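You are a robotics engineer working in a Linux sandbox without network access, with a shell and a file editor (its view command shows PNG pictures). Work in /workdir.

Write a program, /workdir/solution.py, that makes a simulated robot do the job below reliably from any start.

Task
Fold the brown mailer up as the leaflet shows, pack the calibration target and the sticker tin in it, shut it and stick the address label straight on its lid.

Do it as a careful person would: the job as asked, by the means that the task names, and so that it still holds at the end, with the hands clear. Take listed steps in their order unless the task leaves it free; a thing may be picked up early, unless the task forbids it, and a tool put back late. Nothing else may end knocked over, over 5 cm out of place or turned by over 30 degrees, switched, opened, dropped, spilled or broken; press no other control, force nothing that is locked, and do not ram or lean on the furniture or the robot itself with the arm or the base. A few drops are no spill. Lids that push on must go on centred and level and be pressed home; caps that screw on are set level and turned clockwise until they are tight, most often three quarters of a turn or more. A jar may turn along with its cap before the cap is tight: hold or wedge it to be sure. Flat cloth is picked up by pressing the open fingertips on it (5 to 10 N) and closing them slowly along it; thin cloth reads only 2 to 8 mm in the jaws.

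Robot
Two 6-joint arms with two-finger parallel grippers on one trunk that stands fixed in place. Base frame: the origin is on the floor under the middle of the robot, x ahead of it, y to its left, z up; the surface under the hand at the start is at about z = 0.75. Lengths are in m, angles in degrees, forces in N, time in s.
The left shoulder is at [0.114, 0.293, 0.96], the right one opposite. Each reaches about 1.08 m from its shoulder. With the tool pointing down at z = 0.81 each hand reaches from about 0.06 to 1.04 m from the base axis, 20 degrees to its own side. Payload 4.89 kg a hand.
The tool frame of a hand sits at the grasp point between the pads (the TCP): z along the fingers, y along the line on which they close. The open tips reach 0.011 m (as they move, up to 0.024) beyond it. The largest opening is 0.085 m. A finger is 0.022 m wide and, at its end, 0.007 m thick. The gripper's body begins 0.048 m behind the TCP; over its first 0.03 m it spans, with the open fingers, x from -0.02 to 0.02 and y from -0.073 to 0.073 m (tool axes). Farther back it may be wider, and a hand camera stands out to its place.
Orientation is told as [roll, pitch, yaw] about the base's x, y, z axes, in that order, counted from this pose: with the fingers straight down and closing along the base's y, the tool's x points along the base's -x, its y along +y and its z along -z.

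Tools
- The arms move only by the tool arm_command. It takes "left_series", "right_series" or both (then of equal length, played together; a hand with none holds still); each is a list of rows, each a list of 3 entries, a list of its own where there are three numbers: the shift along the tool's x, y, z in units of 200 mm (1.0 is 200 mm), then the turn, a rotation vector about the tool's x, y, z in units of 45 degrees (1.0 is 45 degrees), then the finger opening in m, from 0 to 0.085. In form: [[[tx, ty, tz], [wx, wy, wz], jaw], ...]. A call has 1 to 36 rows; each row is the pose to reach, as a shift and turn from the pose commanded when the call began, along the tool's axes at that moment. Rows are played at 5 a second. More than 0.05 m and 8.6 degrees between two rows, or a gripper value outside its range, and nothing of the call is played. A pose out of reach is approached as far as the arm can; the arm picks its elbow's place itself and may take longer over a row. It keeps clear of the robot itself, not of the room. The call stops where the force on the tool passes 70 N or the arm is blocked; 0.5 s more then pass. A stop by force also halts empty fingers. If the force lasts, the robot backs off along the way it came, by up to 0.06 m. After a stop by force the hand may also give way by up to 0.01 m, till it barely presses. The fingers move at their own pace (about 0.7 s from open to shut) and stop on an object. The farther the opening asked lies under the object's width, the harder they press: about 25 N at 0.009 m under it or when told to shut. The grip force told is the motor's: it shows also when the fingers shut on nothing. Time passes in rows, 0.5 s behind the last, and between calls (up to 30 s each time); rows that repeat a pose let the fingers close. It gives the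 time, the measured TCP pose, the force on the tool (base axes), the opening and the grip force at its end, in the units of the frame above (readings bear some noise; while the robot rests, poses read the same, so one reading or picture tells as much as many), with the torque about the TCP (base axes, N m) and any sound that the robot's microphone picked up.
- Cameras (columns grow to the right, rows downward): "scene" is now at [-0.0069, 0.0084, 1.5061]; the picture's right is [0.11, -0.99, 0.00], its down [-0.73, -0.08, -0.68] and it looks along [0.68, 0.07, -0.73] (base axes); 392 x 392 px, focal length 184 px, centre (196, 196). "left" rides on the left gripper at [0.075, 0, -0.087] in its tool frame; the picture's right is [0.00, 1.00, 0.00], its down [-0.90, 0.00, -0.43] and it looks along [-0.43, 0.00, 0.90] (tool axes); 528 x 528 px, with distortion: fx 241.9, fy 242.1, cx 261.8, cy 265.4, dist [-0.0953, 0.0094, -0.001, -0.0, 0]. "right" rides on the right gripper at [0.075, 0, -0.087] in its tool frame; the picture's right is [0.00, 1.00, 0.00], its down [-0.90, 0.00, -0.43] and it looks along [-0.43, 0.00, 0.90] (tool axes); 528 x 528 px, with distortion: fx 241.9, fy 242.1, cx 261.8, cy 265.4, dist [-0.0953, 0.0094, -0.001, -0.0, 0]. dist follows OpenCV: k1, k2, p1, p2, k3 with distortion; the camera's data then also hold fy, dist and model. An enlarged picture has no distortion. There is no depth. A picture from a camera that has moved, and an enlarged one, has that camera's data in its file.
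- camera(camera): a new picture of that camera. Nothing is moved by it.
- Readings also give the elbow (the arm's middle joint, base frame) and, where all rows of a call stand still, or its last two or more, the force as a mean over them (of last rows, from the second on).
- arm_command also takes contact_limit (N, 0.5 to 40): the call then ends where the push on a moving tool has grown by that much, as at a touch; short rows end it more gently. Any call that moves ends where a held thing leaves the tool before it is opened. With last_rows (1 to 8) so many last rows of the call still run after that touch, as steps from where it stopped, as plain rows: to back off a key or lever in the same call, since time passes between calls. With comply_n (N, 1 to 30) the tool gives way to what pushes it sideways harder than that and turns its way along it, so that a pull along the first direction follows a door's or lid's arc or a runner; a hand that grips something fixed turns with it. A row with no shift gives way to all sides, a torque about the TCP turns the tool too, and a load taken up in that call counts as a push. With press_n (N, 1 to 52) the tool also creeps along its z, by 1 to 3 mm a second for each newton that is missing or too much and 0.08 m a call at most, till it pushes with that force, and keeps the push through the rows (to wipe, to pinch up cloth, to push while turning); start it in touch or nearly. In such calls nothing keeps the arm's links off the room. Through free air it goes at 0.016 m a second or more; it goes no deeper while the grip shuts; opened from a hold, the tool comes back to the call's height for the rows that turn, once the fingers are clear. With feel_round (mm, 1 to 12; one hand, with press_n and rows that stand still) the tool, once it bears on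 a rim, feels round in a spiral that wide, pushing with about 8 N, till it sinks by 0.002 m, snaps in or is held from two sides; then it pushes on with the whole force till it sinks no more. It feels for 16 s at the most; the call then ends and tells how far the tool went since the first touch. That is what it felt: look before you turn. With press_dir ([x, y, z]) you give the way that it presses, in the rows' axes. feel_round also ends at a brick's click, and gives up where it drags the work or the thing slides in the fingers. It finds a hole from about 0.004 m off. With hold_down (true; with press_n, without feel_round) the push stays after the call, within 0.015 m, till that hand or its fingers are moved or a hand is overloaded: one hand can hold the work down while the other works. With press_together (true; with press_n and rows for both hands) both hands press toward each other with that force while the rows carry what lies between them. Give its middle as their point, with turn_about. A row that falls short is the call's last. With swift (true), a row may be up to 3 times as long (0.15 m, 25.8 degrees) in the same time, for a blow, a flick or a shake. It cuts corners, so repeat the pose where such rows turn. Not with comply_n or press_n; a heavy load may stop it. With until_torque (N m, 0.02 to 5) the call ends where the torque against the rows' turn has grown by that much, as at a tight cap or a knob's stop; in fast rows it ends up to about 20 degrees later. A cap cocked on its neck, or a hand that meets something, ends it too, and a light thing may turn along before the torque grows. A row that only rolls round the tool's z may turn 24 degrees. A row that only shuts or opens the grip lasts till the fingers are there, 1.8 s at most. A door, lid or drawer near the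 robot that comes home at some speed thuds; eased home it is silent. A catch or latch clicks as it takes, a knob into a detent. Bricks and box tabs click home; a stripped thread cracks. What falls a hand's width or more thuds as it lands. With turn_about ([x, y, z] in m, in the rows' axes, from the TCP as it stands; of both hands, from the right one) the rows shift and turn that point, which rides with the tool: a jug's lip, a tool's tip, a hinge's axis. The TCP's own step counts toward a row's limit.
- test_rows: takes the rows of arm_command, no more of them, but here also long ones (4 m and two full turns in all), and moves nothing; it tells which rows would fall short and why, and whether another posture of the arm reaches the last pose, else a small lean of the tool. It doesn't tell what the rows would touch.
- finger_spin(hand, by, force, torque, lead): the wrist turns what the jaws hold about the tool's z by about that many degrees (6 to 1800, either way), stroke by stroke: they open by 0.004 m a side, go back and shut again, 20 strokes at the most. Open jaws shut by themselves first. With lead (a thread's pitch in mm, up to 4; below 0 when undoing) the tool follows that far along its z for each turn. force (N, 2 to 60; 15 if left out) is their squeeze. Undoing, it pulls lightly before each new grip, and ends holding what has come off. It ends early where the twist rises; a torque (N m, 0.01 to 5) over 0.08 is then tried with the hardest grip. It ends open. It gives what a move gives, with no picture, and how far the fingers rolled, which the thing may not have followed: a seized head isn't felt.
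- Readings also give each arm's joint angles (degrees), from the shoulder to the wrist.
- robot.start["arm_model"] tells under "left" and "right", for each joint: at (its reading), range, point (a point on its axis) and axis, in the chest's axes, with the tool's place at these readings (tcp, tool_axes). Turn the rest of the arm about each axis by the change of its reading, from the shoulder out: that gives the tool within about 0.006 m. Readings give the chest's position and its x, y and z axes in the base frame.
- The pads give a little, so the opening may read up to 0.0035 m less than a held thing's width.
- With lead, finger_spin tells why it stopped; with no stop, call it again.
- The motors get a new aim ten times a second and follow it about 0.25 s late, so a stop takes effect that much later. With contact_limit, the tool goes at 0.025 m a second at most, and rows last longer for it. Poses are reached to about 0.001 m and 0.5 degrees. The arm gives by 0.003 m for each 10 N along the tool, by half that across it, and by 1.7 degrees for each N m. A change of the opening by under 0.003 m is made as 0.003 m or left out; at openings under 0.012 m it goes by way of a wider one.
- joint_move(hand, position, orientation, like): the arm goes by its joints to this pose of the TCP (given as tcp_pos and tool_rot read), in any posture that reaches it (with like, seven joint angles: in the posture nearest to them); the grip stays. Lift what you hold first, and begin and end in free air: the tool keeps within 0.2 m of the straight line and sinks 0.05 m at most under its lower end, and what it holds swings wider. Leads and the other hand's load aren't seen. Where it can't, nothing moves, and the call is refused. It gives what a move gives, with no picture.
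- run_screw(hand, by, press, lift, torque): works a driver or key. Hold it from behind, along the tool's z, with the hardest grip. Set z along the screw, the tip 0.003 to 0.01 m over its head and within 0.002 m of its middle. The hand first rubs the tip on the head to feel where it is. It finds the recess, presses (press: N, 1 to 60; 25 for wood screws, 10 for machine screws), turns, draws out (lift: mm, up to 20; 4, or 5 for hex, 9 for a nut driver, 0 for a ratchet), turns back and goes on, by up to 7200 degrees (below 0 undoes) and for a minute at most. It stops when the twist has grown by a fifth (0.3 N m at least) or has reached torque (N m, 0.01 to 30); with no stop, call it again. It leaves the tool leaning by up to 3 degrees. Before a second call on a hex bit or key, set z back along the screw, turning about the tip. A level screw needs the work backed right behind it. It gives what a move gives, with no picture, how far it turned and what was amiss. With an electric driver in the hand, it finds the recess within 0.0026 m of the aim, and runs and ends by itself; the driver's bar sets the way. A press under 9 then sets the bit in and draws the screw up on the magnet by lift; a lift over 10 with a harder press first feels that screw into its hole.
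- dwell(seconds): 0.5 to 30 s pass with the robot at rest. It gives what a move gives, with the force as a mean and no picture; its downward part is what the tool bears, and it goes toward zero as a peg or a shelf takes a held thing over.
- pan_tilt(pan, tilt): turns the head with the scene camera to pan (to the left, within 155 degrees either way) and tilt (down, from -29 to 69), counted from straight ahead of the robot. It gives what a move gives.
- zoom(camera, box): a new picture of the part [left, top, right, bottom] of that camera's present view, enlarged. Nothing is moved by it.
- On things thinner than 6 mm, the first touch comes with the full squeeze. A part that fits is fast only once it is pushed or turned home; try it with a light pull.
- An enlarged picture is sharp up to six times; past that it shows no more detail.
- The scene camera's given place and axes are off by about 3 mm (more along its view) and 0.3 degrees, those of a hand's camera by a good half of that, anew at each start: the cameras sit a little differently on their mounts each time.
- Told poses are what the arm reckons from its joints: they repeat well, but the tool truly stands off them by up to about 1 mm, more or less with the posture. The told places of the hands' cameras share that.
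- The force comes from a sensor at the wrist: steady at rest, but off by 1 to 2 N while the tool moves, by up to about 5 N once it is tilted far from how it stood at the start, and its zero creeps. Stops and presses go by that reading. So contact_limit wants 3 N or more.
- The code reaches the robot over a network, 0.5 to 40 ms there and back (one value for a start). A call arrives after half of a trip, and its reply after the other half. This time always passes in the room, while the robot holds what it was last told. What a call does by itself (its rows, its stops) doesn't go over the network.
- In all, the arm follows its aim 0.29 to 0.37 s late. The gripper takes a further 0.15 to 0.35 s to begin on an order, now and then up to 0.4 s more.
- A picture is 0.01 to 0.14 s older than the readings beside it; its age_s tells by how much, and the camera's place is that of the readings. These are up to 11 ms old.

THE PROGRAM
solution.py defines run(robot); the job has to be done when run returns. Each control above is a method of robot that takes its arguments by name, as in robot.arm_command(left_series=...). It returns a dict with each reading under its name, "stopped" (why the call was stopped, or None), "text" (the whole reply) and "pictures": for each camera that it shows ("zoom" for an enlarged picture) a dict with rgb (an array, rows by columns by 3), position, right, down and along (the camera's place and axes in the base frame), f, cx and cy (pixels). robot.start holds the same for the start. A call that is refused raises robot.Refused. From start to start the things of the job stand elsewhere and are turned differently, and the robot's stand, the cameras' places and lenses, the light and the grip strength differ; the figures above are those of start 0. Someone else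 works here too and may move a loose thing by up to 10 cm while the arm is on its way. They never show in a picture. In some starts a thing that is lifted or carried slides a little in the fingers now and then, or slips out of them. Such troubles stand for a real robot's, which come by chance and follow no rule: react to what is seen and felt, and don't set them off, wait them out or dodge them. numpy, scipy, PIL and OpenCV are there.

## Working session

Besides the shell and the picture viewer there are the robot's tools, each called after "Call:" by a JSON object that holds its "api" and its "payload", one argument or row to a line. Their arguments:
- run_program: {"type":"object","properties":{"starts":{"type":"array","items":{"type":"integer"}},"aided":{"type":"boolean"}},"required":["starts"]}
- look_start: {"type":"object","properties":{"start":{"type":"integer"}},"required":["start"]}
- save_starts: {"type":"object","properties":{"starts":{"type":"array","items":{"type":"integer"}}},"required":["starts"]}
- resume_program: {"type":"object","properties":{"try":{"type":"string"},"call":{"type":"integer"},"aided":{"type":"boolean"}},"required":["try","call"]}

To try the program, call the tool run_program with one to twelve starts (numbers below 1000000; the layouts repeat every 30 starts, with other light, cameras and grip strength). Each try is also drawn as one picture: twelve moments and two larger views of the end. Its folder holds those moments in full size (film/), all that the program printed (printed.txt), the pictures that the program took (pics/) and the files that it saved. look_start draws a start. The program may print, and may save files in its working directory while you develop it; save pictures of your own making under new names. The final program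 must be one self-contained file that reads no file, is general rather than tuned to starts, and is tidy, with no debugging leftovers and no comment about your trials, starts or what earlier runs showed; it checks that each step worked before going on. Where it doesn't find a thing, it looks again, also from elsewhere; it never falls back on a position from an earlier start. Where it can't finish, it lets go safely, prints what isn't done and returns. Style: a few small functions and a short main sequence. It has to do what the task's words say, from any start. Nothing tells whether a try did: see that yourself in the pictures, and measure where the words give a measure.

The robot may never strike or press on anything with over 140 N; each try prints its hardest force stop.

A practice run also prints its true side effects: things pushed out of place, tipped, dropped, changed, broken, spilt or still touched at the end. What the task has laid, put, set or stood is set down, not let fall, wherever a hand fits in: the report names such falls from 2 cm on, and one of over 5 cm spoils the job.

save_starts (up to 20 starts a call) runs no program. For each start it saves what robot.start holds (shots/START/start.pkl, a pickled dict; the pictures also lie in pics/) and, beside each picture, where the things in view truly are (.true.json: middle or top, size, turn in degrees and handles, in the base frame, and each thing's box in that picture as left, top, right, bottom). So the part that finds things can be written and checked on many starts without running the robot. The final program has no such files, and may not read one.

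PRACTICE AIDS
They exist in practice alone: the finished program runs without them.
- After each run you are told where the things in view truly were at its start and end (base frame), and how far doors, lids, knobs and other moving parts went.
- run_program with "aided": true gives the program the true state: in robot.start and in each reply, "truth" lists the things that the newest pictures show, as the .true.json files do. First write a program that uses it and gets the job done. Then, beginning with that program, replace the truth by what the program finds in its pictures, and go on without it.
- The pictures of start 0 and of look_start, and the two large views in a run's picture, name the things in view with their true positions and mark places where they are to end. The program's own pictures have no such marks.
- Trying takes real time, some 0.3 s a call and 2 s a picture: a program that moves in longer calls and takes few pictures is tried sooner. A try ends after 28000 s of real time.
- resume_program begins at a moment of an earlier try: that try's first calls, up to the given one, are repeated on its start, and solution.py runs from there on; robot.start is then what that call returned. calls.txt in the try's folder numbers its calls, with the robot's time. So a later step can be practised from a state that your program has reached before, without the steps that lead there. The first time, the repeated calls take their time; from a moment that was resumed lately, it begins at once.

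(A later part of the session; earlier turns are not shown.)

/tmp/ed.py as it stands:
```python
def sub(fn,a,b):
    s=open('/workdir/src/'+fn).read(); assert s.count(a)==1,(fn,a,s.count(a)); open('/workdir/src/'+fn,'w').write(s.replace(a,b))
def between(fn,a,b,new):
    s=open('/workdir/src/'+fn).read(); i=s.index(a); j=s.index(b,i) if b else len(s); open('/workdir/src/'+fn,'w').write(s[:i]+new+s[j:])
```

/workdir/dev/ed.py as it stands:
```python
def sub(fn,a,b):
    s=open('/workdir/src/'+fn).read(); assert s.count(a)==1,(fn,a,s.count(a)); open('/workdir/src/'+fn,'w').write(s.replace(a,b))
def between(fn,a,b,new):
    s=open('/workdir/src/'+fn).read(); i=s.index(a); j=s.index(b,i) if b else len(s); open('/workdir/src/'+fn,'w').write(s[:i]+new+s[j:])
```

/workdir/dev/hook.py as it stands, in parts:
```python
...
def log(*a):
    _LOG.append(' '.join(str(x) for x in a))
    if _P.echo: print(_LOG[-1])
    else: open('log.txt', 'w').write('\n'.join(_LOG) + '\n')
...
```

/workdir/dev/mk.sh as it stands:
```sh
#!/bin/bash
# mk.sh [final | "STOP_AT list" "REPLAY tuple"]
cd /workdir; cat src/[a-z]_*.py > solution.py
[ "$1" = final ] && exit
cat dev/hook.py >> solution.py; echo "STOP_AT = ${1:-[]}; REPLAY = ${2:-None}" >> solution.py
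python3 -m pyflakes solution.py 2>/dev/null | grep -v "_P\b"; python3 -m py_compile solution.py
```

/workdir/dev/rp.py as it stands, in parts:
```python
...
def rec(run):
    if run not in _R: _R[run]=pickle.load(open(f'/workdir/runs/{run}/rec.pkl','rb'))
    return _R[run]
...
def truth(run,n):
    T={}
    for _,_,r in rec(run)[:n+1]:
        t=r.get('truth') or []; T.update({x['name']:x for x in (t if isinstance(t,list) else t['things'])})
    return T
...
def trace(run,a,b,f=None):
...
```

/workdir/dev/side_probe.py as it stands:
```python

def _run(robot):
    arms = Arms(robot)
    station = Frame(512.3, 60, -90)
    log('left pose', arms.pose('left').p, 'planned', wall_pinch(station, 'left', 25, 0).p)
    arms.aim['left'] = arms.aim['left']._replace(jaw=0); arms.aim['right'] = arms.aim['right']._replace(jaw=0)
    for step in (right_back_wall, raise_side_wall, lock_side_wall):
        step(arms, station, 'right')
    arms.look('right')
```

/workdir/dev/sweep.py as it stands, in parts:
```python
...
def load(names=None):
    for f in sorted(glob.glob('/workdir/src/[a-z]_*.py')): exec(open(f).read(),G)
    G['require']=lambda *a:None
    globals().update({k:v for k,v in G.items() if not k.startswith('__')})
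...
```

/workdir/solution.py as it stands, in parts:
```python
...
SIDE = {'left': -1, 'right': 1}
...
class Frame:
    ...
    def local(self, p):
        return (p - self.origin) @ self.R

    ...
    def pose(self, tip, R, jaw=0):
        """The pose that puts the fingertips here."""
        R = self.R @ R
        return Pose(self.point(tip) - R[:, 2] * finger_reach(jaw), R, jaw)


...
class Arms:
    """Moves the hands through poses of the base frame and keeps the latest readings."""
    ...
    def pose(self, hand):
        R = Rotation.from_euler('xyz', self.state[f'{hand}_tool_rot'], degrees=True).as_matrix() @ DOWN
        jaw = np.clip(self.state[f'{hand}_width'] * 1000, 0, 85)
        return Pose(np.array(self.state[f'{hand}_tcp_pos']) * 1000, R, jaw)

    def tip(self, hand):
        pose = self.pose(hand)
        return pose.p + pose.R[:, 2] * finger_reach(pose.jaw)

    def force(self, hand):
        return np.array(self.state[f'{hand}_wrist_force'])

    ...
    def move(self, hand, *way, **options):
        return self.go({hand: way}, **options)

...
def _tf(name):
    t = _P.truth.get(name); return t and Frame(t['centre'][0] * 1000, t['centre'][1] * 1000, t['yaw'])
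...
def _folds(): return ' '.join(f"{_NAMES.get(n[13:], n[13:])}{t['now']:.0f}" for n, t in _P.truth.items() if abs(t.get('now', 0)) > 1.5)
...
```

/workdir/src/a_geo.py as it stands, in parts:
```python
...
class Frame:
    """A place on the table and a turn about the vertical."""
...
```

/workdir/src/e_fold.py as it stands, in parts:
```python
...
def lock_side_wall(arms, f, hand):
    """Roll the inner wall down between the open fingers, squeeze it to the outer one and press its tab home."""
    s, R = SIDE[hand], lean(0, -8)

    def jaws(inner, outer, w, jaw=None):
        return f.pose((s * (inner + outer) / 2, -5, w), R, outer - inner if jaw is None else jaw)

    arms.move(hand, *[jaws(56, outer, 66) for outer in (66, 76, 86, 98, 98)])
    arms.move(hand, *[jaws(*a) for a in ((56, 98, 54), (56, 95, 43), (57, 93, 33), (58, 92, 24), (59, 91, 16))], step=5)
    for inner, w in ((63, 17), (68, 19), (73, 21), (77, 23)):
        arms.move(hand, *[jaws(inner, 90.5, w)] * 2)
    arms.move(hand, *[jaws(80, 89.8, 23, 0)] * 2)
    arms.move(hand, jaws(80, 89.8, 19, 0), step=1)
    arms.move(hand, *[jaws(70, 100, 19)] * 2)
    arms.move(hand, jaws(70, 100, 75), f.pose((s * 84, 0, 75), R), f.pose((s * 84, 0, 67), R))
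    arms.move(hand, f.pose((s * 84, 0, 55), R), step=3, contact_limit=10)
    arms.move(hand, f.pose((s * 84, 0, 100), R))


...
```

```bash
cd /workdir && dev/mk.sh final; cat runs/065_start27/log.txt | cut -c1-200; python3 - <<'E'
import sys; sys.path.insert(0,'/workdir/dev')
from rp import *
trace('065_start27',1,22,Frame(512,60,-90))
E
cat runs/065_start27/calls.txt | tail -24
```

```text
left pose [459.7 116.4 797.4] planned [460.8        116.14341998 797.9275555 ]
#0 207s right_back_wall right
#3 216s raise_side_wall right
#7 226s lock_side_wall right
   #12 stopped in row 2 (right hand): the held thing left the tool; the comma
   #15  heard: click
   #19 stopped in row 4 (right hand): the force on the tool changed by as muc
end #22 246s real 61s cpu 1s | Lfe87 front90 Lbe81 back88 Rfe89 Rbe89 Rin87 Rtop92 Rout90
1 211s arm 19 R[104.9  80.9 119.9] F[-0.2  0.6  1.1] j0.0   (array([ 1., -1.]), 0, 0) back82
2 213s arm 5 R[105.3  52.8 119.8] F[0.  0.9 0.8] j0.0   (array([ 1., -1.]), 0, 0) back93 lid2 Rwing3
3 216s arm 14 R[185.4  21.  120.6] F[-0.4 -0.4  0.4] j0.0   (array([ 1., -1.]), 0, 0) back88
4 218s arm 6 R[230.7 -49.8  20. ] F[-0.4  0.   1.1] j0.0   (array([ 1., -1.]), 0, 0) 
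5 220s arm 5 R[203.5 -45.1 -20.1] F[ 0.7 -0.   0.8] j0.0   (array([-0., -1.]), 0, 0) Rout2
6 224s arm 17 R[100.6  -4.6  96.1] F[ 0.4 -0.5  0.3] j0.0   (array([0., 0.]), 0, 0) Rfe89 Rbe88 Rin5 Rtop6 Rout82
7 226s arm 9 R[66.6 -4.1 64.8] F[ 2.4 -1.6  2.6] j0.0   (array([-0., -1.]), 0, 0) Rfe90 Rbe90 Rin10 Rtop77 Rout90
8 228s arm 5 R[77.  -4.5 66.4] F[-0.5 -1.6  1.1] j42.2   (array([ 1., -1.]), 0, 0) Rfe89 Rbe88 Rin9 Rtop84 Rout84
9 231s arm 12 R[74.9 -4.3 16.4] F[-0.3 -0.2  1.2] j33.3   (array([ 1., -1.]), 0, 0) back86 Rbe90 Rin54 Rtop98 Rout89
10 232s arm 2 R[77.1 -4.5 16.7] F[ 2.6  0.3 -0.4] j26.4   (array([-0., -1.]), 0, 0) Rin61
11 233s arm 2 R[79.1 -4.3 18.3] F[-1.1 -0.5 -2.9] j24.4   (array([ 1., -1.]), 0, 1) Rin65 Rtop96
12 234s arm 2 R[82.4 -3.7 21.6] F[-0.  -1.1 -0.7] j17.2 stopped in row 2 (right hand): the held   (array([ 1., -1.]), 0, 0) Rin100 Rtop79
13 235s arm 1 R[81.5 -4.8 21.4] F[ 1.1 -0.7 -0.6] j17.2   (array([-0., -1.]), 0, 0) 
14 236s arm 2 R[83.9 -4.9 23. ] F[ 0.6 -0.9 -0.9] j13.2   (array([ 1., -1.]), 0, 0) 
15 238s arm 2 R[85.4 -5.1 23. ] F[ 2.3 -0.4 -1.1] j9.6  click (array([-0., -1.]), 0, 0) back88
16 239s arm 4 R[85.4 -5.  22.9] F[ 2.9 -2.8  8.3] j9.6   (array([-0., -1.]), 0, 0) 
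17 242s arm 2 R[85.4 -4.9 18.7] F[ 0.1 -0.8 -0.7] j30.4   (array([ 1., -1.]), 0, 0) Rin98
18 243s arm 4 R[84.4  0.3 66.9] F[ 0.3 -0.5  0. ] j0.0   (array([ 1., -1.]), 0, 0) 
19 244s arm 4 R[84.1  0.6 62.4] F[ 0.8 -0.4  0.8] j0.0 stopped in row 4 (right hand): the force  (array([-0., -1.]), 0, 0) Rin87 Rtop92
20 245s arm 1 R[ 83.9  -0.5 100. ] F[ 0.2 -0.6 -1. ] j0.0   (array([ 1., -1.]), 0, 0) 
21 246s dwe 0 L[-50.3 -51.9  24.1] F[-0.2 -0.9  0.6] j2.6 R[ 83.9  -0.1 100.4] F[ 0.4 -0.5 -0.9] j0.0   (array([ 1., -1.]), 0, 0) 
90 205.8 s arm_command
91 206.6 s arm_command
92 211.0 s arm_command
93 212.7 s arm_command
94 216.1 s arm_command
95 217.9 s arm_command
96 219.6 s arm_command
97 223.6 s arm_command
98 226.1 s arm_command
99 227.7 s arm_command
100 230.7 s arm_command
101 231.8 s arm_command
102 232.8 s arm_command
103 234.5 s arm_command
104 235.3 s arm_command
105 236.3 s arm_command
106 238.0 s arm_command
107 239.4 s arm_command
108 241.5 s arm_command
109 242.9 s arm_command
110 244.4 s arm_command
111 245.2 s arm_command
112 246.3 s dwell
113 246.3 s camera
```

```bash
cd /workdir && cat > dev/peek.py <<'E'

def _run(robot):
    arms = Arms(robot)
    f = _tf('brown mailer'); t = _P.truth['brown mailer']
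    import builtins
    builtins.print('PEEK', 'mailer', np.round(Frame(512, 60, -90).local(np.array(t['centre']) * 1000), 1), t['yaw'], t['tilt'], _folds())
    builtins.print('PEEK', *[f'{h} {np.round(f.local(arms.tip(h)), 1)} F{np.round(arms.force(h) @ f.R, 1)} j{arms.pose(h).jaw:.1f}' for h in SIDE], robot.start['stopped'], 'click' in robot.start['text'])
    builtins.print('PEEK', {n[13:]: np.round(f.local(np.array(x['centre']) * 1000), 1).tolist() for n, x in _P.truth.items() if 'right' in n and 'wing' not in n})
    robot.camera(camera='right'); robot.camera(camera='left')
E
dev/mk.sh && cat dev/peek.py >> solution.py
```

```text
(no output)
```

Call:
{"api": "resume_program", "payload": {
  "try": "063_start27",
  "call": 105,
  "aided": true
}}

```text
start 27: the program ran to its end; ended at 239 s after 2 calls; force stops 0; side effects: pk mailer front is still touched; pk mailer right side is still touched; pk mailer right inner is still touched; picture: runs/066_start27/film.png
truly, at the start (base frame, m): brown mailer middle [0.697, 0.073, 0.751], turned -9.0 degrees; calibration target middle [0.759, 0.427, 0.766], turned -88.0 degrees; brown mailer inside top [0.698, 0.077, 0.753], turned -9.0 degrees; sticker tin middle [0.845, 0.422, 0.766], turned -100.0 degrees; address label middle [0.62, -0.33, 0.825], turned -53.0 degrees; label feeder middle [0.669, -0.293, 0.787], turned -53.0 degrees; brown mailer left front ear middle [0.579, 0.012, 0.751], turned to -0.0 degrees (shut 90.0, open 0.0); brown mailer left lid wing middle [0.625, 0.246, 0.751], turned to 0.0 degrees (shut 90.0, open 0.0); brown mailer front wall middle [0.685, -0.006, 0.751], turned to 0.0 degrees (shut 90.0, open 0.0); brown mailer tuck flap middle [0.733, 0.305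, 0.751], turned to -0.0 degrees (shut 90.0, open 0.0); brown mailer left outer wall middle [0.581, 0.091, 0.751], turned to -0.0 degrees (shut 90.0, open 0.0); brown mailer left wall top middle [0.549, 0.096, 0.751], turned to -0.0 degrees (shut 90.0, open 0.0); brown mailer left back ear middle [0.603, 0.168, 0.751], turned to 0.0 degrees (shut 90.0, open 0.0); brown mailer left inner wall middle [0.518, 0.101, 0.751], turned to -0.0 degrees (shut 90.0, open 0.0); brown mailer lid middle [0.722, 0.231, 0.751], turned to -0.0 degrees (shut 90.0, open 0.0); kitting board middle [0.797, 0.425, 0.754], turned -93.0 degrees
truly, at the end (base frame, m): brown mailer middle [0.512, 0.059, 0.754], turned -90.0 degrees; calibration target middle [0.759, 0.427, 0.766], turned -88.0 degrees; brown mailer inside top [0.516, 0.059, 0.756], turned -90.0 degrees; sticker tin middle [0.845, 0.422, 0.766], turned -100.0 degrees; brown mailer right inner wall middle [0.511, -0.022, 0.787], turned to 110.4 degrees (shut 90.0, open 0.0); brown mailer right outer wall middle [0.511, -0.029, 0.785], turned to 90.0 degrees (shut 90.0, open 0.0); brown mailer right wall top middle [0.511, -0.025, 0.815], turned to 69.7 degrees (shut 90.0, open 0.0); brown mailer right front ear middle [0.483, -0.026, 0.782], turned to 89.5 degrees (shut 90.0, open 0.0); brown mailer left front ear middle [0.482, 0.145, 0.78], turned to 87.3 degrees (shut 90.0, open 0.0); brown mailer front wall middle [0.46, 0.059, 0.782], turned to 91.5 degrees (shut 90.0, open 0.0); brown mailer left back ear middle [0.542, 0.148, 0.783], turned to 80.8 degrees (shut 90.0, open 0.0); brown mailer left outer wall middle [0.511, 0.177, 0.753], turned to 0.7 degrees (shut 90.0, open 0.0); brown mailer right lid wing middle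 [0.567, -0.037, 0.865], turned to 1.3 degrees (shut 90.0, open 0.0); brown mailer back wall middle [0.565, 0.06, 0.785], turned to 85.9 degrees (shut 90.0, open 0.0); brown mailer left wall top middle [0.511, 0.209, 0.754], turned to 0.0 degrees (shut 90.0, open 0.0); brown mailer lid middle [0.567, 0.061, 0.864], turned to 0.9 degrees (shut 90.0, open 0.0)
truly, parts that move: brown mailer left front ear turns from 90 (shut) to 0 (open) degrees: -0 at the start, -0 to 87.4 on the way, 87.3 at the end; brown mailer left lid wing turns from 90 (shut) to 0 (open) degrees: 0 at the start, 0 to 0.8 on the way, 0.8 at the end; brown mailer front wall turns from 90 (shut) to 0 (open) degrees: 0 at the start, 0 to 91.5 on the way, 91.5 at the end; brown mailer tuck flap turns from 90 (shut) to 0 (open) degrees: -0 at the start, -0 to 0.9 on the way, 0.9 at the end; brown mailer left outer wall turns from 90 (shut) to 0 (open) degrees: -0 at the start, -0 to 0.7 on the way, 0.7 at the end; brown mailer left wall top turns from 90 (shut) to 0 (open) degrees: -0 at the start, -0 to -0 on the way, 0 at the end; brown mailer left back ear turns from 90 (shut) to 0 (open) degrees: 0 at the start, 0 to 80.9 on the way, 80.8 at the end; brown mailer left inner wall turns from 90 (shut) to 0 (open) degrees: -0 at the start, -0 to -0 on the way, -0 at the end
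PEEK mailer [ 1. -0.  4.] -90.0 2 Rin110 Rout90 Rtop70 Rfe90 Rbe90 Lfe87 front92 Lbe81 back86
PEEK left [-51.4 -51.5  25. ] F[-0.8 -0.1  3.4] j2.6 right [84.7 -4.6 22.2] F[ 0.4 -1.1 -4.1] j9.2 None False
PEEK {'right inner wall': [81.0, -1.0, 38.0], 'right outer wall': [88.0, -1.0, 35.0], 'right wall top': [84.0, -1.0, 65.0], 'right front ear': [85.0, -29.0, 32.0], 'right back ear': [84.0, 30.0, 35.0]}
```

```bash
cd /workdir && dev/mk.sh final; cat > dev/lockstat.py <<'E'
import sys; sys.path.insert(0,'/workdir/dev')
import pickle,glob,re,numpy as np
for d in sorted(sum([glob.glob(f'/workdir/runs/{p}_*') for p in sys.argv[1:]],[])):
    try: R=pickle.load(open(d+'/rec.pkl','rb'))
    except Exception: continue
    marks=[(int(m[1]),m[2]) for m in (re.match(r'#(\d+) \d+s lock_side_wall (\w+)',l) for l in open(d+'/log.txt')) if m]
    T={}; TT=[]
    for n,kw,r in R:
        t=r.get('truth') or []; T={**T,**{x['name']:x for x in (t if isinstance(t,list) else t['things'])}}; TT.append(T)
    for n0,h in marks:
        out=[]; 
        for n in range(n0+2,min(n0+22,len(R))):
            name,kw,r=R[n]
            if name!='arm_command' or h+'_series' not in kw: break
            T=TT[n]; g=lambda k:T.get(f'brown mailer {h} {k}',{}).get('now',np.nan)
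            jaw=kw[h+'_series'][-1][2]
            if jaw==0 or out:
                out.append(f"t{g('wall top'):.0f}/i{g('inner wall'):.0f} z{T['brown mailer']['centre'][2]*1000-751:.0f} F{r[h+'_wrist_force'][2]:.0f}{' CLICK' if 'click' in r['text'] else ''}")
            elif 'click' in r['text']: out.append('early CLICK')
        print(d.split('/')[-1][4:].replace('start',''),h[0],' | '.join(out[:-1]))
E
python3 dev/lockstat.py 058 059 062 064
```

```text
30 r t79/i101 z1 F0 | t79/i101 z1 F7 | t79/i100 z1 F0 | t79/i100 z1 F0 | t89/i91 z1 F1 CLICK
30 l t70/i110 z3 F-2 | t71/i109 z1 F1 | t76/i103 z2 F0 | t77/i102 z1 F-0 | t88/i92 z1 F1 CLICK
31 r t71/i109 z2 F-2 | t71/i109 z1 F3 | t76/i103 z1 F0 | t77/i102 z1 F0 | t87/i92 z1 F1 CLICK
31 l t70/i110 z1 F1 | t70/i110 z1 F9 | t75/i104 z1 F1 | t76/i103 z1 F0 | t89/i90 z1 F3 CLICK
32 r t70/i110 z2 F-3 | t70/i110 z1 F2 | t73/i106 z1 F-0 | t74/i105 z1 F0 | t84/i95 z1 F1 CLICK
32 l t70/i110 z2 F-2 | t71/i110 z1 F3 | t76/i103 z1 F0 | t77/i102 z1 F0 | t86/i93 z1 F1 CLICK
33 r t70/i110 z3 F-0 | t70/i110 z1 F1 | t74/i105 z1 F0 | t74/i105 z1 F1 | t83/i97 z1 F2 CLICK
33 l t70/i110 z3 F-3 | t70/i110 z1 F1 | t77/i102 z1 F-0 | t77/i102 z1 F0 | t92/i87 z1 F1 CLICK
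34 r t70/i110 z3 F-2 | t71/i110 z1 F1 | t75/i104 z1 F0 | t76/i103 z1 F0 | t90/i90 z1 F1 CLICK
34 l t70/i110 z3 F-3 | t71/i109 z1 F0 | t76/i103 z1 F-0 | t76/i103 z1 F1 | t88/i91 z1 F1 CLICK
36 r t80/i100 z1 F-1 | t80/i100 z0 F7 | t80/i99 z1 F-1 CLICK | t80/i99 z1 F-0 | t89/i90 z1 F1
36 l t70/i110 z3 F-2 | t71/i109 z1 F3 | t77/i102 z2 F1 | t78/i102 z2 F1 | t89/i91 z1 F2 CLICK
40 r t80/i100 z1 F-0 CLICK | t80/i100 z1 F8 | t81/i99 z1 F0 | t81/i99 z1 F0 | t89/i90 z1 F1
40 l t70/i110 z1 F3 | t70/i110 z1 F12 | t75/i104 z1 F0 | t76/i103 z1 F1 | t86/i93 z1 F2 CLICK
43 r t71/i110 z1 F-0 | t71/i109 z1 F7 | t73/i106 z1 F-0 | t73/i106 z1 F0 | t88/i92 z1 F1 CLICK
43 l t70/i110 z2 F-2 | t71/i110 z1 F5 | t76/i103 z1 F0 | t77/i102 z1 F0 | t90/i89 z1 F1 CLICK
44 r t71/i110 z2 F-2 | t71/i109 z1 F4 | t74/i105 z1 F1 | t75/i104 z1 F1 | t85/i94 z1 F2 CLICK
44 l t70/i110 z3 F0 | t71/i109 z1 F3 | t76/i103 z2 F0 | t77/i102 z2 F1 | t84/i95 z1 F1 CLICK
48 r t70/i110 z1 F0 | t70/i110 z0 F9 | t73/i106 z1 F0 | t74/i105 z1 F1 | t86/i94 z1 F1 CLICK
48 l t81/i100 z1 F0 CLICK | t81/i100 z1 F9 | t81/i98 z1 F1 | t81/i98 z1 F1 | t92/i88 z1 F1
35 r t71/i109 z1 F-1 | t71/i109 z1 F6 | t73/i106 z1 F-0 | t73/i106 z1 F-1 | t86/i93 z1 F0 CLICK
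35 l early CLICK | t82/i99 z1 F0 | t82/i99 z0 F10 | t82/i97 z1 F0 | t82/i97 z1 F1 | t87/i92 z1 F2
37 r t71/i109 z2 F-1 | t71/i109 z1 F3 | t75/i104 z1 F1 | t76/i103 z1 F1 | t88/i92 z1 F2 CLICK
37 l t71/i109 z1 F-1 | t71/i109 z1 F9 | t75/i104 z1 F-1 | t76/i104 z1 F-0 | t84/i95 z1 F1 CLICK
38 r t70/i110 z3 F-2 | t70/i110 z2 F1 | t76/i103 z1 F0 | t76/i103 z1 F1 | t86/i93 z1 F1 CLICK
38 l t70/i110 z3 F-3 | t70/i110 z1 F1 | t76/i103 z1 F0 | t77/i102 z1 F0 | t87/i92 z1 F2 CLICK
39 r t71/i109 z3 F-3 | t71/i109 z1 F0 | t77/i102 z1 F-0 | t78/i101 z1 F-0 | t88/i92 z1 F0 CLICK
39 l t70/i110 z3 F-3 | t71/i110 z1 F-0 | t76/i103 z1 F-1 | t77/i102 z1 F-0 | t88/i91 z1 F1 CLICK
42 r t70/i110 z3 F-2 | t70/i110 z1 F0 | t74/i105 z1 F-1 | t75/i104 z1 F-0 | t86/i94 z1 F0 CLICK
42 l t70/i110 z2 F-1 | t71/i109 z1 F3 | t77/i102 z1 F0 | t78/i101 z1 F0 | t89/i90 z1 F1 CLICK
45 r t70/i110 z2 F-3 | t71/i109 z1 F1 | t74/i106 z1 F-0 | t74/i105 z1 F-0 | t86/i93 z1 F-0 CLICK
45 l t71/i109 z3 F-3 | t72/i109 z1 F1 | t77/i102 z2 F1 | t78/i101 z2 F0 | t89/i90 z1 F2 CLICK
46 r t70/i110 z1 F-1 | t70/i110 z0 F8 | t75/i104 z1 F-0 | t75/i104 z1 F-0 | t87/i92 z1 F0 CLICK
46 l t81/i99 z1 F0 CLICK | t81/i99 z1 F8 | t81/i98 z1 F1 | t81/i98 z1 F1 | t91/i88 z1 F2
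47 r t70/i110 z2 F-2 | t71/i109 z1 F4 | t74/i105 z1 F-0 | t75/i104 z1 F-1 | t84/i95 z1 F0 CLICK
47 l t71/i109 z2 F-2 | t72/i108 z1 F2 | t77/i102 z1 F0 | t78/i101 z1 F1 | t89/i90 z1 F1 CLICK
49 r t79/i102 z1 F0 | t79/i102 z0 F10 | t80/i100 z1 F-0 | t80/i100 z1 F0 | t88/i91 z0 F2 CLICK
49 l t71/i110 z1 F-0 | t71/i109 z1 F7 | t76/i103 z1 F-0 | t76/i103 z1 F0 | t88/i92 z1 F1 CLICK
71 r t71/i109 z1 F1 | t71/i109 z1 F10 | t75/i104 z1 F1 | t75/i104 z1 F1 | t89/i91 z1 F2 CLICK
71 l t78/i102 z1 F1 | t78/i102 z1 F11 | t79/i100 z1 F0 | t79/i100 z1 F0 | t89/i90 z1 F1 CLICK
101 r t70/i110 z3 F-3 | t71/i109 z1 F0 | t77/i102 z1 F-1 | t77/i102 z1 F-1 | t90/i89 z0 F1 CLICK
101 l t80/i100 z1 F-0 CLICK | t80/i100 z1 F10 | t80/i99 z1 F1 | t80/i99 z1 F0 | t89/i90 z1 F1
131 r t79/i101 z1 F0 | t79/i101 z0 F10 | t80/i100 z1 F1 | t80/i100 z1 F1 | t88/i92 z1 F1 CLICK
131 l early CLICK | t81/i99 z1 F0 | t81/i99 z1 F8 | t81/i98 z1 F-0 | t81/i98 z1 F0 | t89/i90 z1 F1
61 r t70/i110 z2 F-2 | t70/i110 z1 F3 | t75/i104 z1 F-0 | t76/i103 z1 F1 | t86/i93 z1 F1 CLICK
61 l t80/i101 z1 F-0 | t80/i101 z1 F10 | t80/i99 z1 F-0 | t80/i99 z1 F0 | t92/i87 z1 F1 CLICK
66 r t70/i110 z1 F-0 | t70/i110 z0 F10 | t74/i105 z1 F0 | t75/i104 z1 F0 | t89/i90 z1 F1 CLICK
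66 l t70/i110 z3 F-2 | t70/i110 z1 F1 | t76/i103 z1 F0 | t76/i103 z1 F-0 | t86/i93 z1 F0 CLICK
73 r t71/i109 z1 F0 | t71/i109 z1 F11 | t75/i104 z1 F0 | t76/i103 z1 F1 | t86/i93 z1 F1 CLICK
73 l t70/i110 z2 F-0 | t71/i109 z1 F4 | t76/i103 z1 F-1 | t77/i102 z1 F-0 | t90/i89 z1 F1 CLICK
27 r t70/i110 z3 F-4 | t71/i110 z2 F-0 | t74/i104 z1 F-0 | t75/i104 z1 F-0 | t88/i91 z1 F1 CLICK
27 l t70/i110 z1 F0 | t70/i110 z1 F8 | t75/i104 z1 F1 | t75/i104 z1 F1 | t91/i88 z1 F1 CLICK
```

```bash
cd /workdir && python3 - <<'E'
import sys; sys.path.insert(0,'/workdir/dev')
from ed import *
sub('e_fold.py',"""    arms.move(hand, *[jaws(80, 89.8, 23, 0)] * 2)
    arms.move(hand, jaws(80, 89.8, 19, 0), step=1)
""","""    arms.move(hand, *[jaws(80.2, 89.8, 23)] * 3)
    arms.move(hand, jaws(80.2, 89.8, 19), step=1)
""")
E
dev/mk.sh && cat dev/side_probe.py >> solution.py
```

```text
(no output)
```

Call:
{"api": "resume_program", "payload": {
  "try": "063_start27",
  "call": 91,
  "aided": true
}}

```text
start 27: the program ran to its end; ended at 250 s after 24 calls; force stops 0; side effects: pk mailer front is still touched; picture: runs/067_start27/film.png
truly, at the start (base frame, m): brown mailer middle [0.697, 0.073, 0.751], turned -9.0 degrees; calibration target middle [0.759, 0.427, 0.766], turned -88.0 degrees; brown mailer inside top [0.698, 0.077, 0.753], turned -9.0 degrees; sticker tin middle [0.845, 0.422, 0.766], turned -100.0 degrees; address label middle [0.62, -0.33, 0.825], turned -53.0 degrees; label feeder middle [0.669, -0.293, 0.787], turned -53.0 degrees; brown mailer left front ear middle [0.579, 0.012, 0.751], turned to -0.0 degrees (shut 90.0, open 0.0); brown mailer left lid wing middle [0.625, 0.246, 0.751], turned to 0.0 degrees (shut 90.0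, open 0.0); brown mailer front wall middle [0.685, -0.006, 0.751], turned to 0.0 degrees (shut 90.0, open 0.0); brown mailer tuck flap middle [0.733, 0.305, 0.751], turned to -0.0 degrees (shut 90.0, open 0.0); brown mailer left outer wall middle [0.581, 0.091, 0.751], turned to -0.0 degrees (shut 90.0, open 0.0); brown mailer left wall top middle [0.549, 0.096, 0.751], turned to -0.0 degrees (shut 90.0, open 0.0); brown mailer left back ear middle [0.603, 0.168, 0.751], turned to 0.0 degrees (shut 90.0, open 0.0); brown mailer left inner wall middle [0.518, 0.101, 0.751], turned to -0.0 degrees (shut 90.0, open 0.0); brown mailer lid middle [0.722, 0.231, 0.751], turned to -0.0 degrees (shut 90.0, open 0.0); kitting board middle [0.797, 0.425, 0.754], turned -93.0 degrees
truly, at the end (base frame, m): brown mailer middle [0.511, 0.059, 0.752], turned -90.0 degrees; calibration target middle [0.759, 0.427, 0.766], turned -88.0 degrees; brown mailer inside top [0.515, 0.059, 0.753], turned -90.0 degrees; sticker tin middle [0.845, 0.422, 0.766], turned -100.0 degrees; address label middle [0.62, -0.33, 0.825], turned -53.0 degrees; brown mailer left front ear middle [0.482, 0.145, 0.779], turned to 87.3 degrees (shut 90.0, open 0.0); brown mailer front wall middle [0.459, 0.059, 0.78], turned to 90.1 degrees (shut 90.0, open 0.0); brown mailer right wall top middle [0.511, -0.026, 0.811], turned to 69.9 degrees (shut 90.0, open 0.0); brown mailer right lid wing middle [0.569, -0.039, 0.86], turned to 1.3 degrees (shut 90.0, open 0.0); brown mailer right inner wall middle [0.511, -0.022, 0.784], turned to 108.1 degrees (shut 90.0, open 0.0); brown mailer left back ear middle [0.542, 0.148, 0.781], turned to 80.8 degrees (shut 90.0, open 0.0); brown mailer left outer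 wall middle [0.511, 0.177, 0.752], turned to 0.5 degrees (shut 90.0, open 0.0); brown mailer right outer wall middle [0.511, -0.029, 0.781], turned to 89.8 degrees (shut 90.0, open 0.0); brown mailer right front ear middle [0.482, -0.026, 0.779], turned to 89.5 degrees (shut 90.0, open 0.0); brown mailer right back ear middle [0.542, -0.026, 0.781], turned to 89.5 degrees (shut 90.0, open 0.0); brown mailer lid middle [0.569, 0.059, 0.859], turned to 0.9 degrees (shut 90.0, open 0.0)
truly, parts that move: brown mailer left front ear turns from 90 (shut) to 0 (open) degrees: -0 at the start, -0 to 87.4 on the way, 87.3 at the end; brown mailer left lid wing turns from 90 (shut) to 0 (open) degrees: 0 at the start, 0 to 0.8 on the way, 0.8 at the end; brown mailer front wall turns from 90 (shut) to 0 (open) degrees: 0 at the start, 0 to 90.8 on the way, 90.1 at the end; brown mailer tuck flap turns from 90 (shut) to 0 (open) degrees: -0 at the start, -0 to 0.9 on the way, 0.9 at the end; brown mailer left outer wall turns from 90 (shut) to 0 (open) degrees: -0 at the start, -0 to 0.6 on the way, 0.5 at the end; brown mailer left wall top turns from 90 (shut) to 0 (open) degrees: -0 at the start, -0 to -0 on the way, 0 at the end; brown mailer left back ear turns from 90 (shut) to 0 (open) degrees: 0 at the start, 0 to 80.9 on the way, 80.8 at the end; brown mailer left inner wall turns from 90 (shut) to 0 (open) degrees: -0 at the start, -0 to -0 on the way, -0 at the end
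```

```bash
cd /workdir && python3 - <<'E'
import sys,glob; sys.path.insert(0,'/workdir/dev')
from rp import *
trace(sorted(glob.glob('/workdir/runs/*'))[-1].split('/')[-1],9,22,Frame(512,60,-90))
E
```

```text
9 231s arm 12 R[75.1 -4.  16.8] F[ 0.7 -0.3  1.1] j32.0   (array([ 1., -1.]), 0, 0) back86 Rbe90 Rin55 Rtop98 Rout89
10 232s arm 2 R[77.  -4.2 16.7] F[ 0.9 -0.1 -1. ] j26.7   (array([ 1., -1.]), 0, 0) Rin60
11 233s arm 2 R[79.1 -3.9 18.4] F[-0.5 -0.1 -2.9] j24.1   (array([ 1., -1.]), 0, 1) Rin67 Rtop95
12 235s arm 2 R[81.8 -3.8 20.3] F[-1.2 -1.3 -3.3] j18.8   (array([ 1., -0.]), 0, 1) Rin88 Rtop80
13 237s arm 2 R[83.5 -3.8 23.3] F[-1.   0.2 -0.3] j14.5 stopped in row 2 (right hand): the held   (array([ 1., -1.]), 0, 0) Rin100 Rtop73
14 238s arm 1 R[84.1 -4.5 23.5] F[ 0.2 -0.3 -0.7] j13.9 stopped in row 1 (right hand): the held   (array([ 1., -1.]), 0, 0) Rin106 Rtop70
15 239s arm 1 R[84.2 -4.5 23.3] F[ 0.4 -0.6 -0.7] j13.5   (array([ 1., -1.]), 0, 0) 
16 240s arm 3 R[85.4 -4.5 23.1] F[ 1.1 -0.3 -0.5] j10.6   (array([ 1., -1.]), 0, 0) Rin108
17 243s arm 4 R[85.2 -4.2 20.4] F[ 0.8 -0.7 -0.3] j10.6 stopped in row 4 (right hand): the held   (array([ 1., -1.]), 0, 0) 
18 243s arm 1 R[85.3 -4.1 20.4] F[ 0.9 -1.1  2.1] j10.6   (array([ 1., -1.]), 0, 0) 
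19 245s arm 2 R[85.3 -4.5 19.2] F[ 0.7 -0.6 -0.3] j30.4   (array([ 1., -1.]), 0, 0) 
20 247s arm 4 R[84.3  0.6 66.9] F[-0.  -0.7 -0.4] j0.0   (array([ 1., -1.]), 0, 0) 
21 248s arm 4 R[83.6  0.8 64.4] F[-0.  -0.3  1.5] j0.0 stopped in row 4 (right hand): the force  (array([ 1., -1.]), 0, 0) 
22 249s arm 1 R[84.4 -0.8 99.3] F[ 0.2 -0.8 -0.8] j0.0   (array([ 1., -1.]), 0, 0) 
```

```bash
cd /workdir && python3 - <<'E'
import sys; sys.path.insert(0,'/workdir/dev')
from ed import *
sub('e_fold.py',"""    arms.move(hand, *[jaws(80.2, 89.8, 23)] * 3)
    arms.move(hand, jaws(80.2, 89.8, 19), step=1)
""","""    arms.move(hand, *[jaws(80, 89.8, 23, 0)] * 2)
    arms.move(hand, jaws(80, 89.8, 19, 0), step=1)
    arms.move(hand, *[jaws(80, 89.8, 19)] * 3)
""")
E
dev/mk.sh && cat dev/side_probe.py >> solution.py
```

```text
(no output)
```

Call:
{"api": "resume_program", "payload": {
  "try": "063_start27",
  "call": 91,
  "aided": true
}}

```text
start 27: the program ran to its end; ended at 248 s after 22 calls; force stops 0; side effects: pk mailer front is still touched; picture: runs/068_start27/film.png
truly, at the start (base frame, m): brown mailer middle [0.697, 0.073, 0.751], turned -9.0 degrees; calibration target middle [0.759, 0.427, 0.766], turned -88.0 degrees; brown mailer inside top [0.698, 0.077, 0.753], turned -9.0 degrees; sticker tin middle [0.845, 0.422, 0.766], turned -100.0 degrees; address label middle [0.62, -0.33, 0.825], turned -53.0 degrees; label feeder middle [0.669, -0.293, 0.787], turned -53.0 degrees; brown mailer left front ear middle [0.579, 0.012, 0.751], turned to -0.0 degrees (shut 90.0, open 0.0); brown mailer left lid wing middle [0.625, 0.246, 0.751], turned to 0.0 degrees (shut 90.0, open 0.0); brown mailer front wall middle [0.685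, -0.006, 0.751], turned to 0.0 degrees (shut 90.0, open 0.0); brown mailer tuck flap middle [0.733, 0.305, 0.751], turned to -0.0 degrees (shut 90.0, open 0.0); brown mailer left outer wall middle [0.581, 0.091, 0.751], turned to -0.0 degrees (shut 90.0, open 0.0); brown mailer left wall top middle [0.549, 0.096, 0.751], turned to -0.0 degrees (shut 90.0, open 0.0); brown mailer left back ear middle [0.603, 0.168, 0.751], turned to 0.0 degrees (shut 90.0, open 0.0); brown mailer left inner wall middle [0.518, 0.101, 0.751], turned to -0.0 degrees (shut 90.0, open 0.0); brown mailer lid middle [0.722, 0.231, 0.751], turned to -0.0 degrees (shut 90.0, open 0.0); kitting board middle [0.797, 0.425, 0.754], turned -93.0 degrees
truly, at the end (base frame, m): brown mailer middle [0.511, 0.059, 0.752], turned -90.0 degrees; calibration target middle [0.759, 0.427, 0.766], turned -88.0 degrees; brown mailer inside top [0.515, 0.059, 0.753], turned -90.0 degrees; sticker tin middle [0.845, 0.422, 0.766], turned -100.0 degrees; address label middle [0.62, -0.33, 0.825], turned -53.0 degrees; brown mailer left front ear middle [0.482, 0.145, 0.779], turned to 87.4 degrees (shut 90.0, open 0.0); brown mailer right lid wing middle [0.565, -0.038, 0.86], turned to 1.3 degrees (shut 90.0, open 0.0); brown mailer front wall middle [0.46, 0.059, 0.78], turned to 90.1 degrees (shut 90.0, open 0.0); brown mailer right wall top middle [0.512, -0.026, 0.81], turned to 86.2 degrees (shut 90.0, open 0.0); brown mailer left back ear middle [0.541, 0.148, 0.78], turned to 80.8 degrees (shut 90.0, open 0.0); brown mailer left outer wall middle [0.511, 0.177, 0.752], turned to 0.6 degrees (shut 90.0, open 0.0); brown mailer right inner wall middle [0.512, -0.022, 0.782], turned to 93.1 degrees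 (shut 90.0, open 0.0); brown mailer right outer wall middle [0.512, -0.029, 0.781], turned to 89.5 degrees (shut 90.0, open 0.0); brown mailer right front ear middle [0.483, -0.026, 0.779], turned to 89.4 degrees (shut 90.0, open 0.0); brown mailer right back ear middle [0.541, -0.026, 0.78], turned to 89.4 degrees (shut 90.0, open 0.0); brown mailer lid middle [0.565, 0.06, 0.859], turned to 1.0 degrees (shut 90.0, open 0.0)
truly, parts that move: brown mailer left front ear turns from 90 (shut) to 0 (open) degrees: -0 at the start, -0 to 87.4 on the way, 87.4 at the end; brown mailer left lid wing turns from 90 (shut) to 0 (open) degrees: 0 at the start, 0 to 0.8 on the way, 0.8 at the end; brown mailer front wall turns from 90 (shut) to 0 (open) degrees: 0 at the start, 0 to 90.6 on the way, 90.1 at the end; brown mailer tuck flap turns from 90 (shut) to 0 (open) degrees: -0 at the start, -0 to 0.9 on the way, 0.9 at the end; brown mailer left outer wall turns from 90 (shut) to 0 (open) degrees: -0 at the start, -0 to 0.6 on the way, 0.6 at the end; brown mailer left wall top turns from 90 (shut) to 0 (open) degrees: -0 at the start, -0 to -0 on the way, 0 at the end; brown mailer left back ear turns from 90 (shut) to 0 (open) degrees: 0 at the start, 0 to 80.9 on the way, 80.8 at the end; brown mailer left inner wall turns from 90 (shut) to 0 (open) degrees: -0 at the start, -0 to -0 on the way, -0 at the end
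```

```bash
cd /workdir && python3 - <<'E'
import sys,glob; sys.path.insert(0,'/workdir/dev')
from rp import *
run=sorted(glob.glob('/workdir/runs/*'))[-1].split('/')[-1]
trace(run,9,26,Frame(512,60,-90))
print([(n,r.get('right_grip_force')) for n,(_,_,r) in enumerate(rec(run))][10:])
E
```

```text
9 231s arm 12 R[74.9 -4.4 17.1] F[ 0.3 -0.2  1.1] j32.0   (array([ 1., -1.]), 0, 0) back86 Rbe90 Rin54 Rtop98 Rout89
10 232s arm 2 R[76.9 -4.6 16.6] F[ 0.5 -0.1  0.6] j26.7   (array([ 1., -1.]), 0, 0) Rin60
11 234s arm 2 R[79.5 -4.6 18.7] F[-1.4 -0.4 -2.6] j24.1   (array([ 2., -1.]), 0, 1) Rbe89 Rin67 Rtop95
12 235s arm 2 R[81.9 -4.4 20.7] F[ 0.5 -0.4 -1.6] j17.5   (array([ 1., -1.]), 0, 1) Rin91 Rtop79
13 236s arm 2 R[83.8 -4.4 22.3] F[-1.3 -0.5 -2.6] j14.9   (array([ 1., -1.]), 0, 1) Rin100 Rtop73
14 238s arm 2 R[85.7 -4.2 22.4] F[ 1.1 -0.7 -2.3] j9.6   (array([ 1., -1.]), 0, 1) Rin110 Rtop70
15 240s arm 4 R[85.4 -4.3 20.4] F[ 1.2 -2.   4.5] j9.2   (array([-0., -1.]), 0, 0) 
16 242s arm 3 R[85.6 -4.4 19. ] F[ 0.7 -0.5 -0.9] j9.6   (array([ 1., -1.]), 0, 0) Rin104 Rtop76
17 243s arm 2 R[85.4 -4.4 18.5] F[-0.1 -0.6 -0.2] j29.7   (array([ 1., -1.]), 0, 0) Rin102
18 245s arm 4 R[85.1  0.7 66.9] F[-0.  -1.1 -0.3] j0.0   (array([ 1., -1.]), 0, 0) 
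19 246s arm 4 R[83.8  0.4 63. ] F[-0.1  0.   0.4] j0.0 stopped in row 4 (right hand): the force click (array([ 1., -1.]), 0, 0) Rin93 Rtop86
20 247s arm 1 R[84.8  0.6 99.6] F[ 0.5 -0.8 -0.4] j0.0   (array([ 1., -1.]), 0, 0) 
21 248s dwe 0 L[-50.4 -51.9  24. ] F[-0.2 -0.8  0.5] j2.6 R[84.7  0.6 99.5] F[ 0.7 -0.9 -0.3] j0.0   (array([ 1., -1.]), 0, 0) 
[(10, 1.8), (11, 6.7), (12, 0.0), (13, 5.4), (14, 38.7), (15, 38.6), (16, 0.8), (17, 0.1), (18, 31.2), (19, 29.5), (20, 31.4), (21, 31.8), (22, None)]
```

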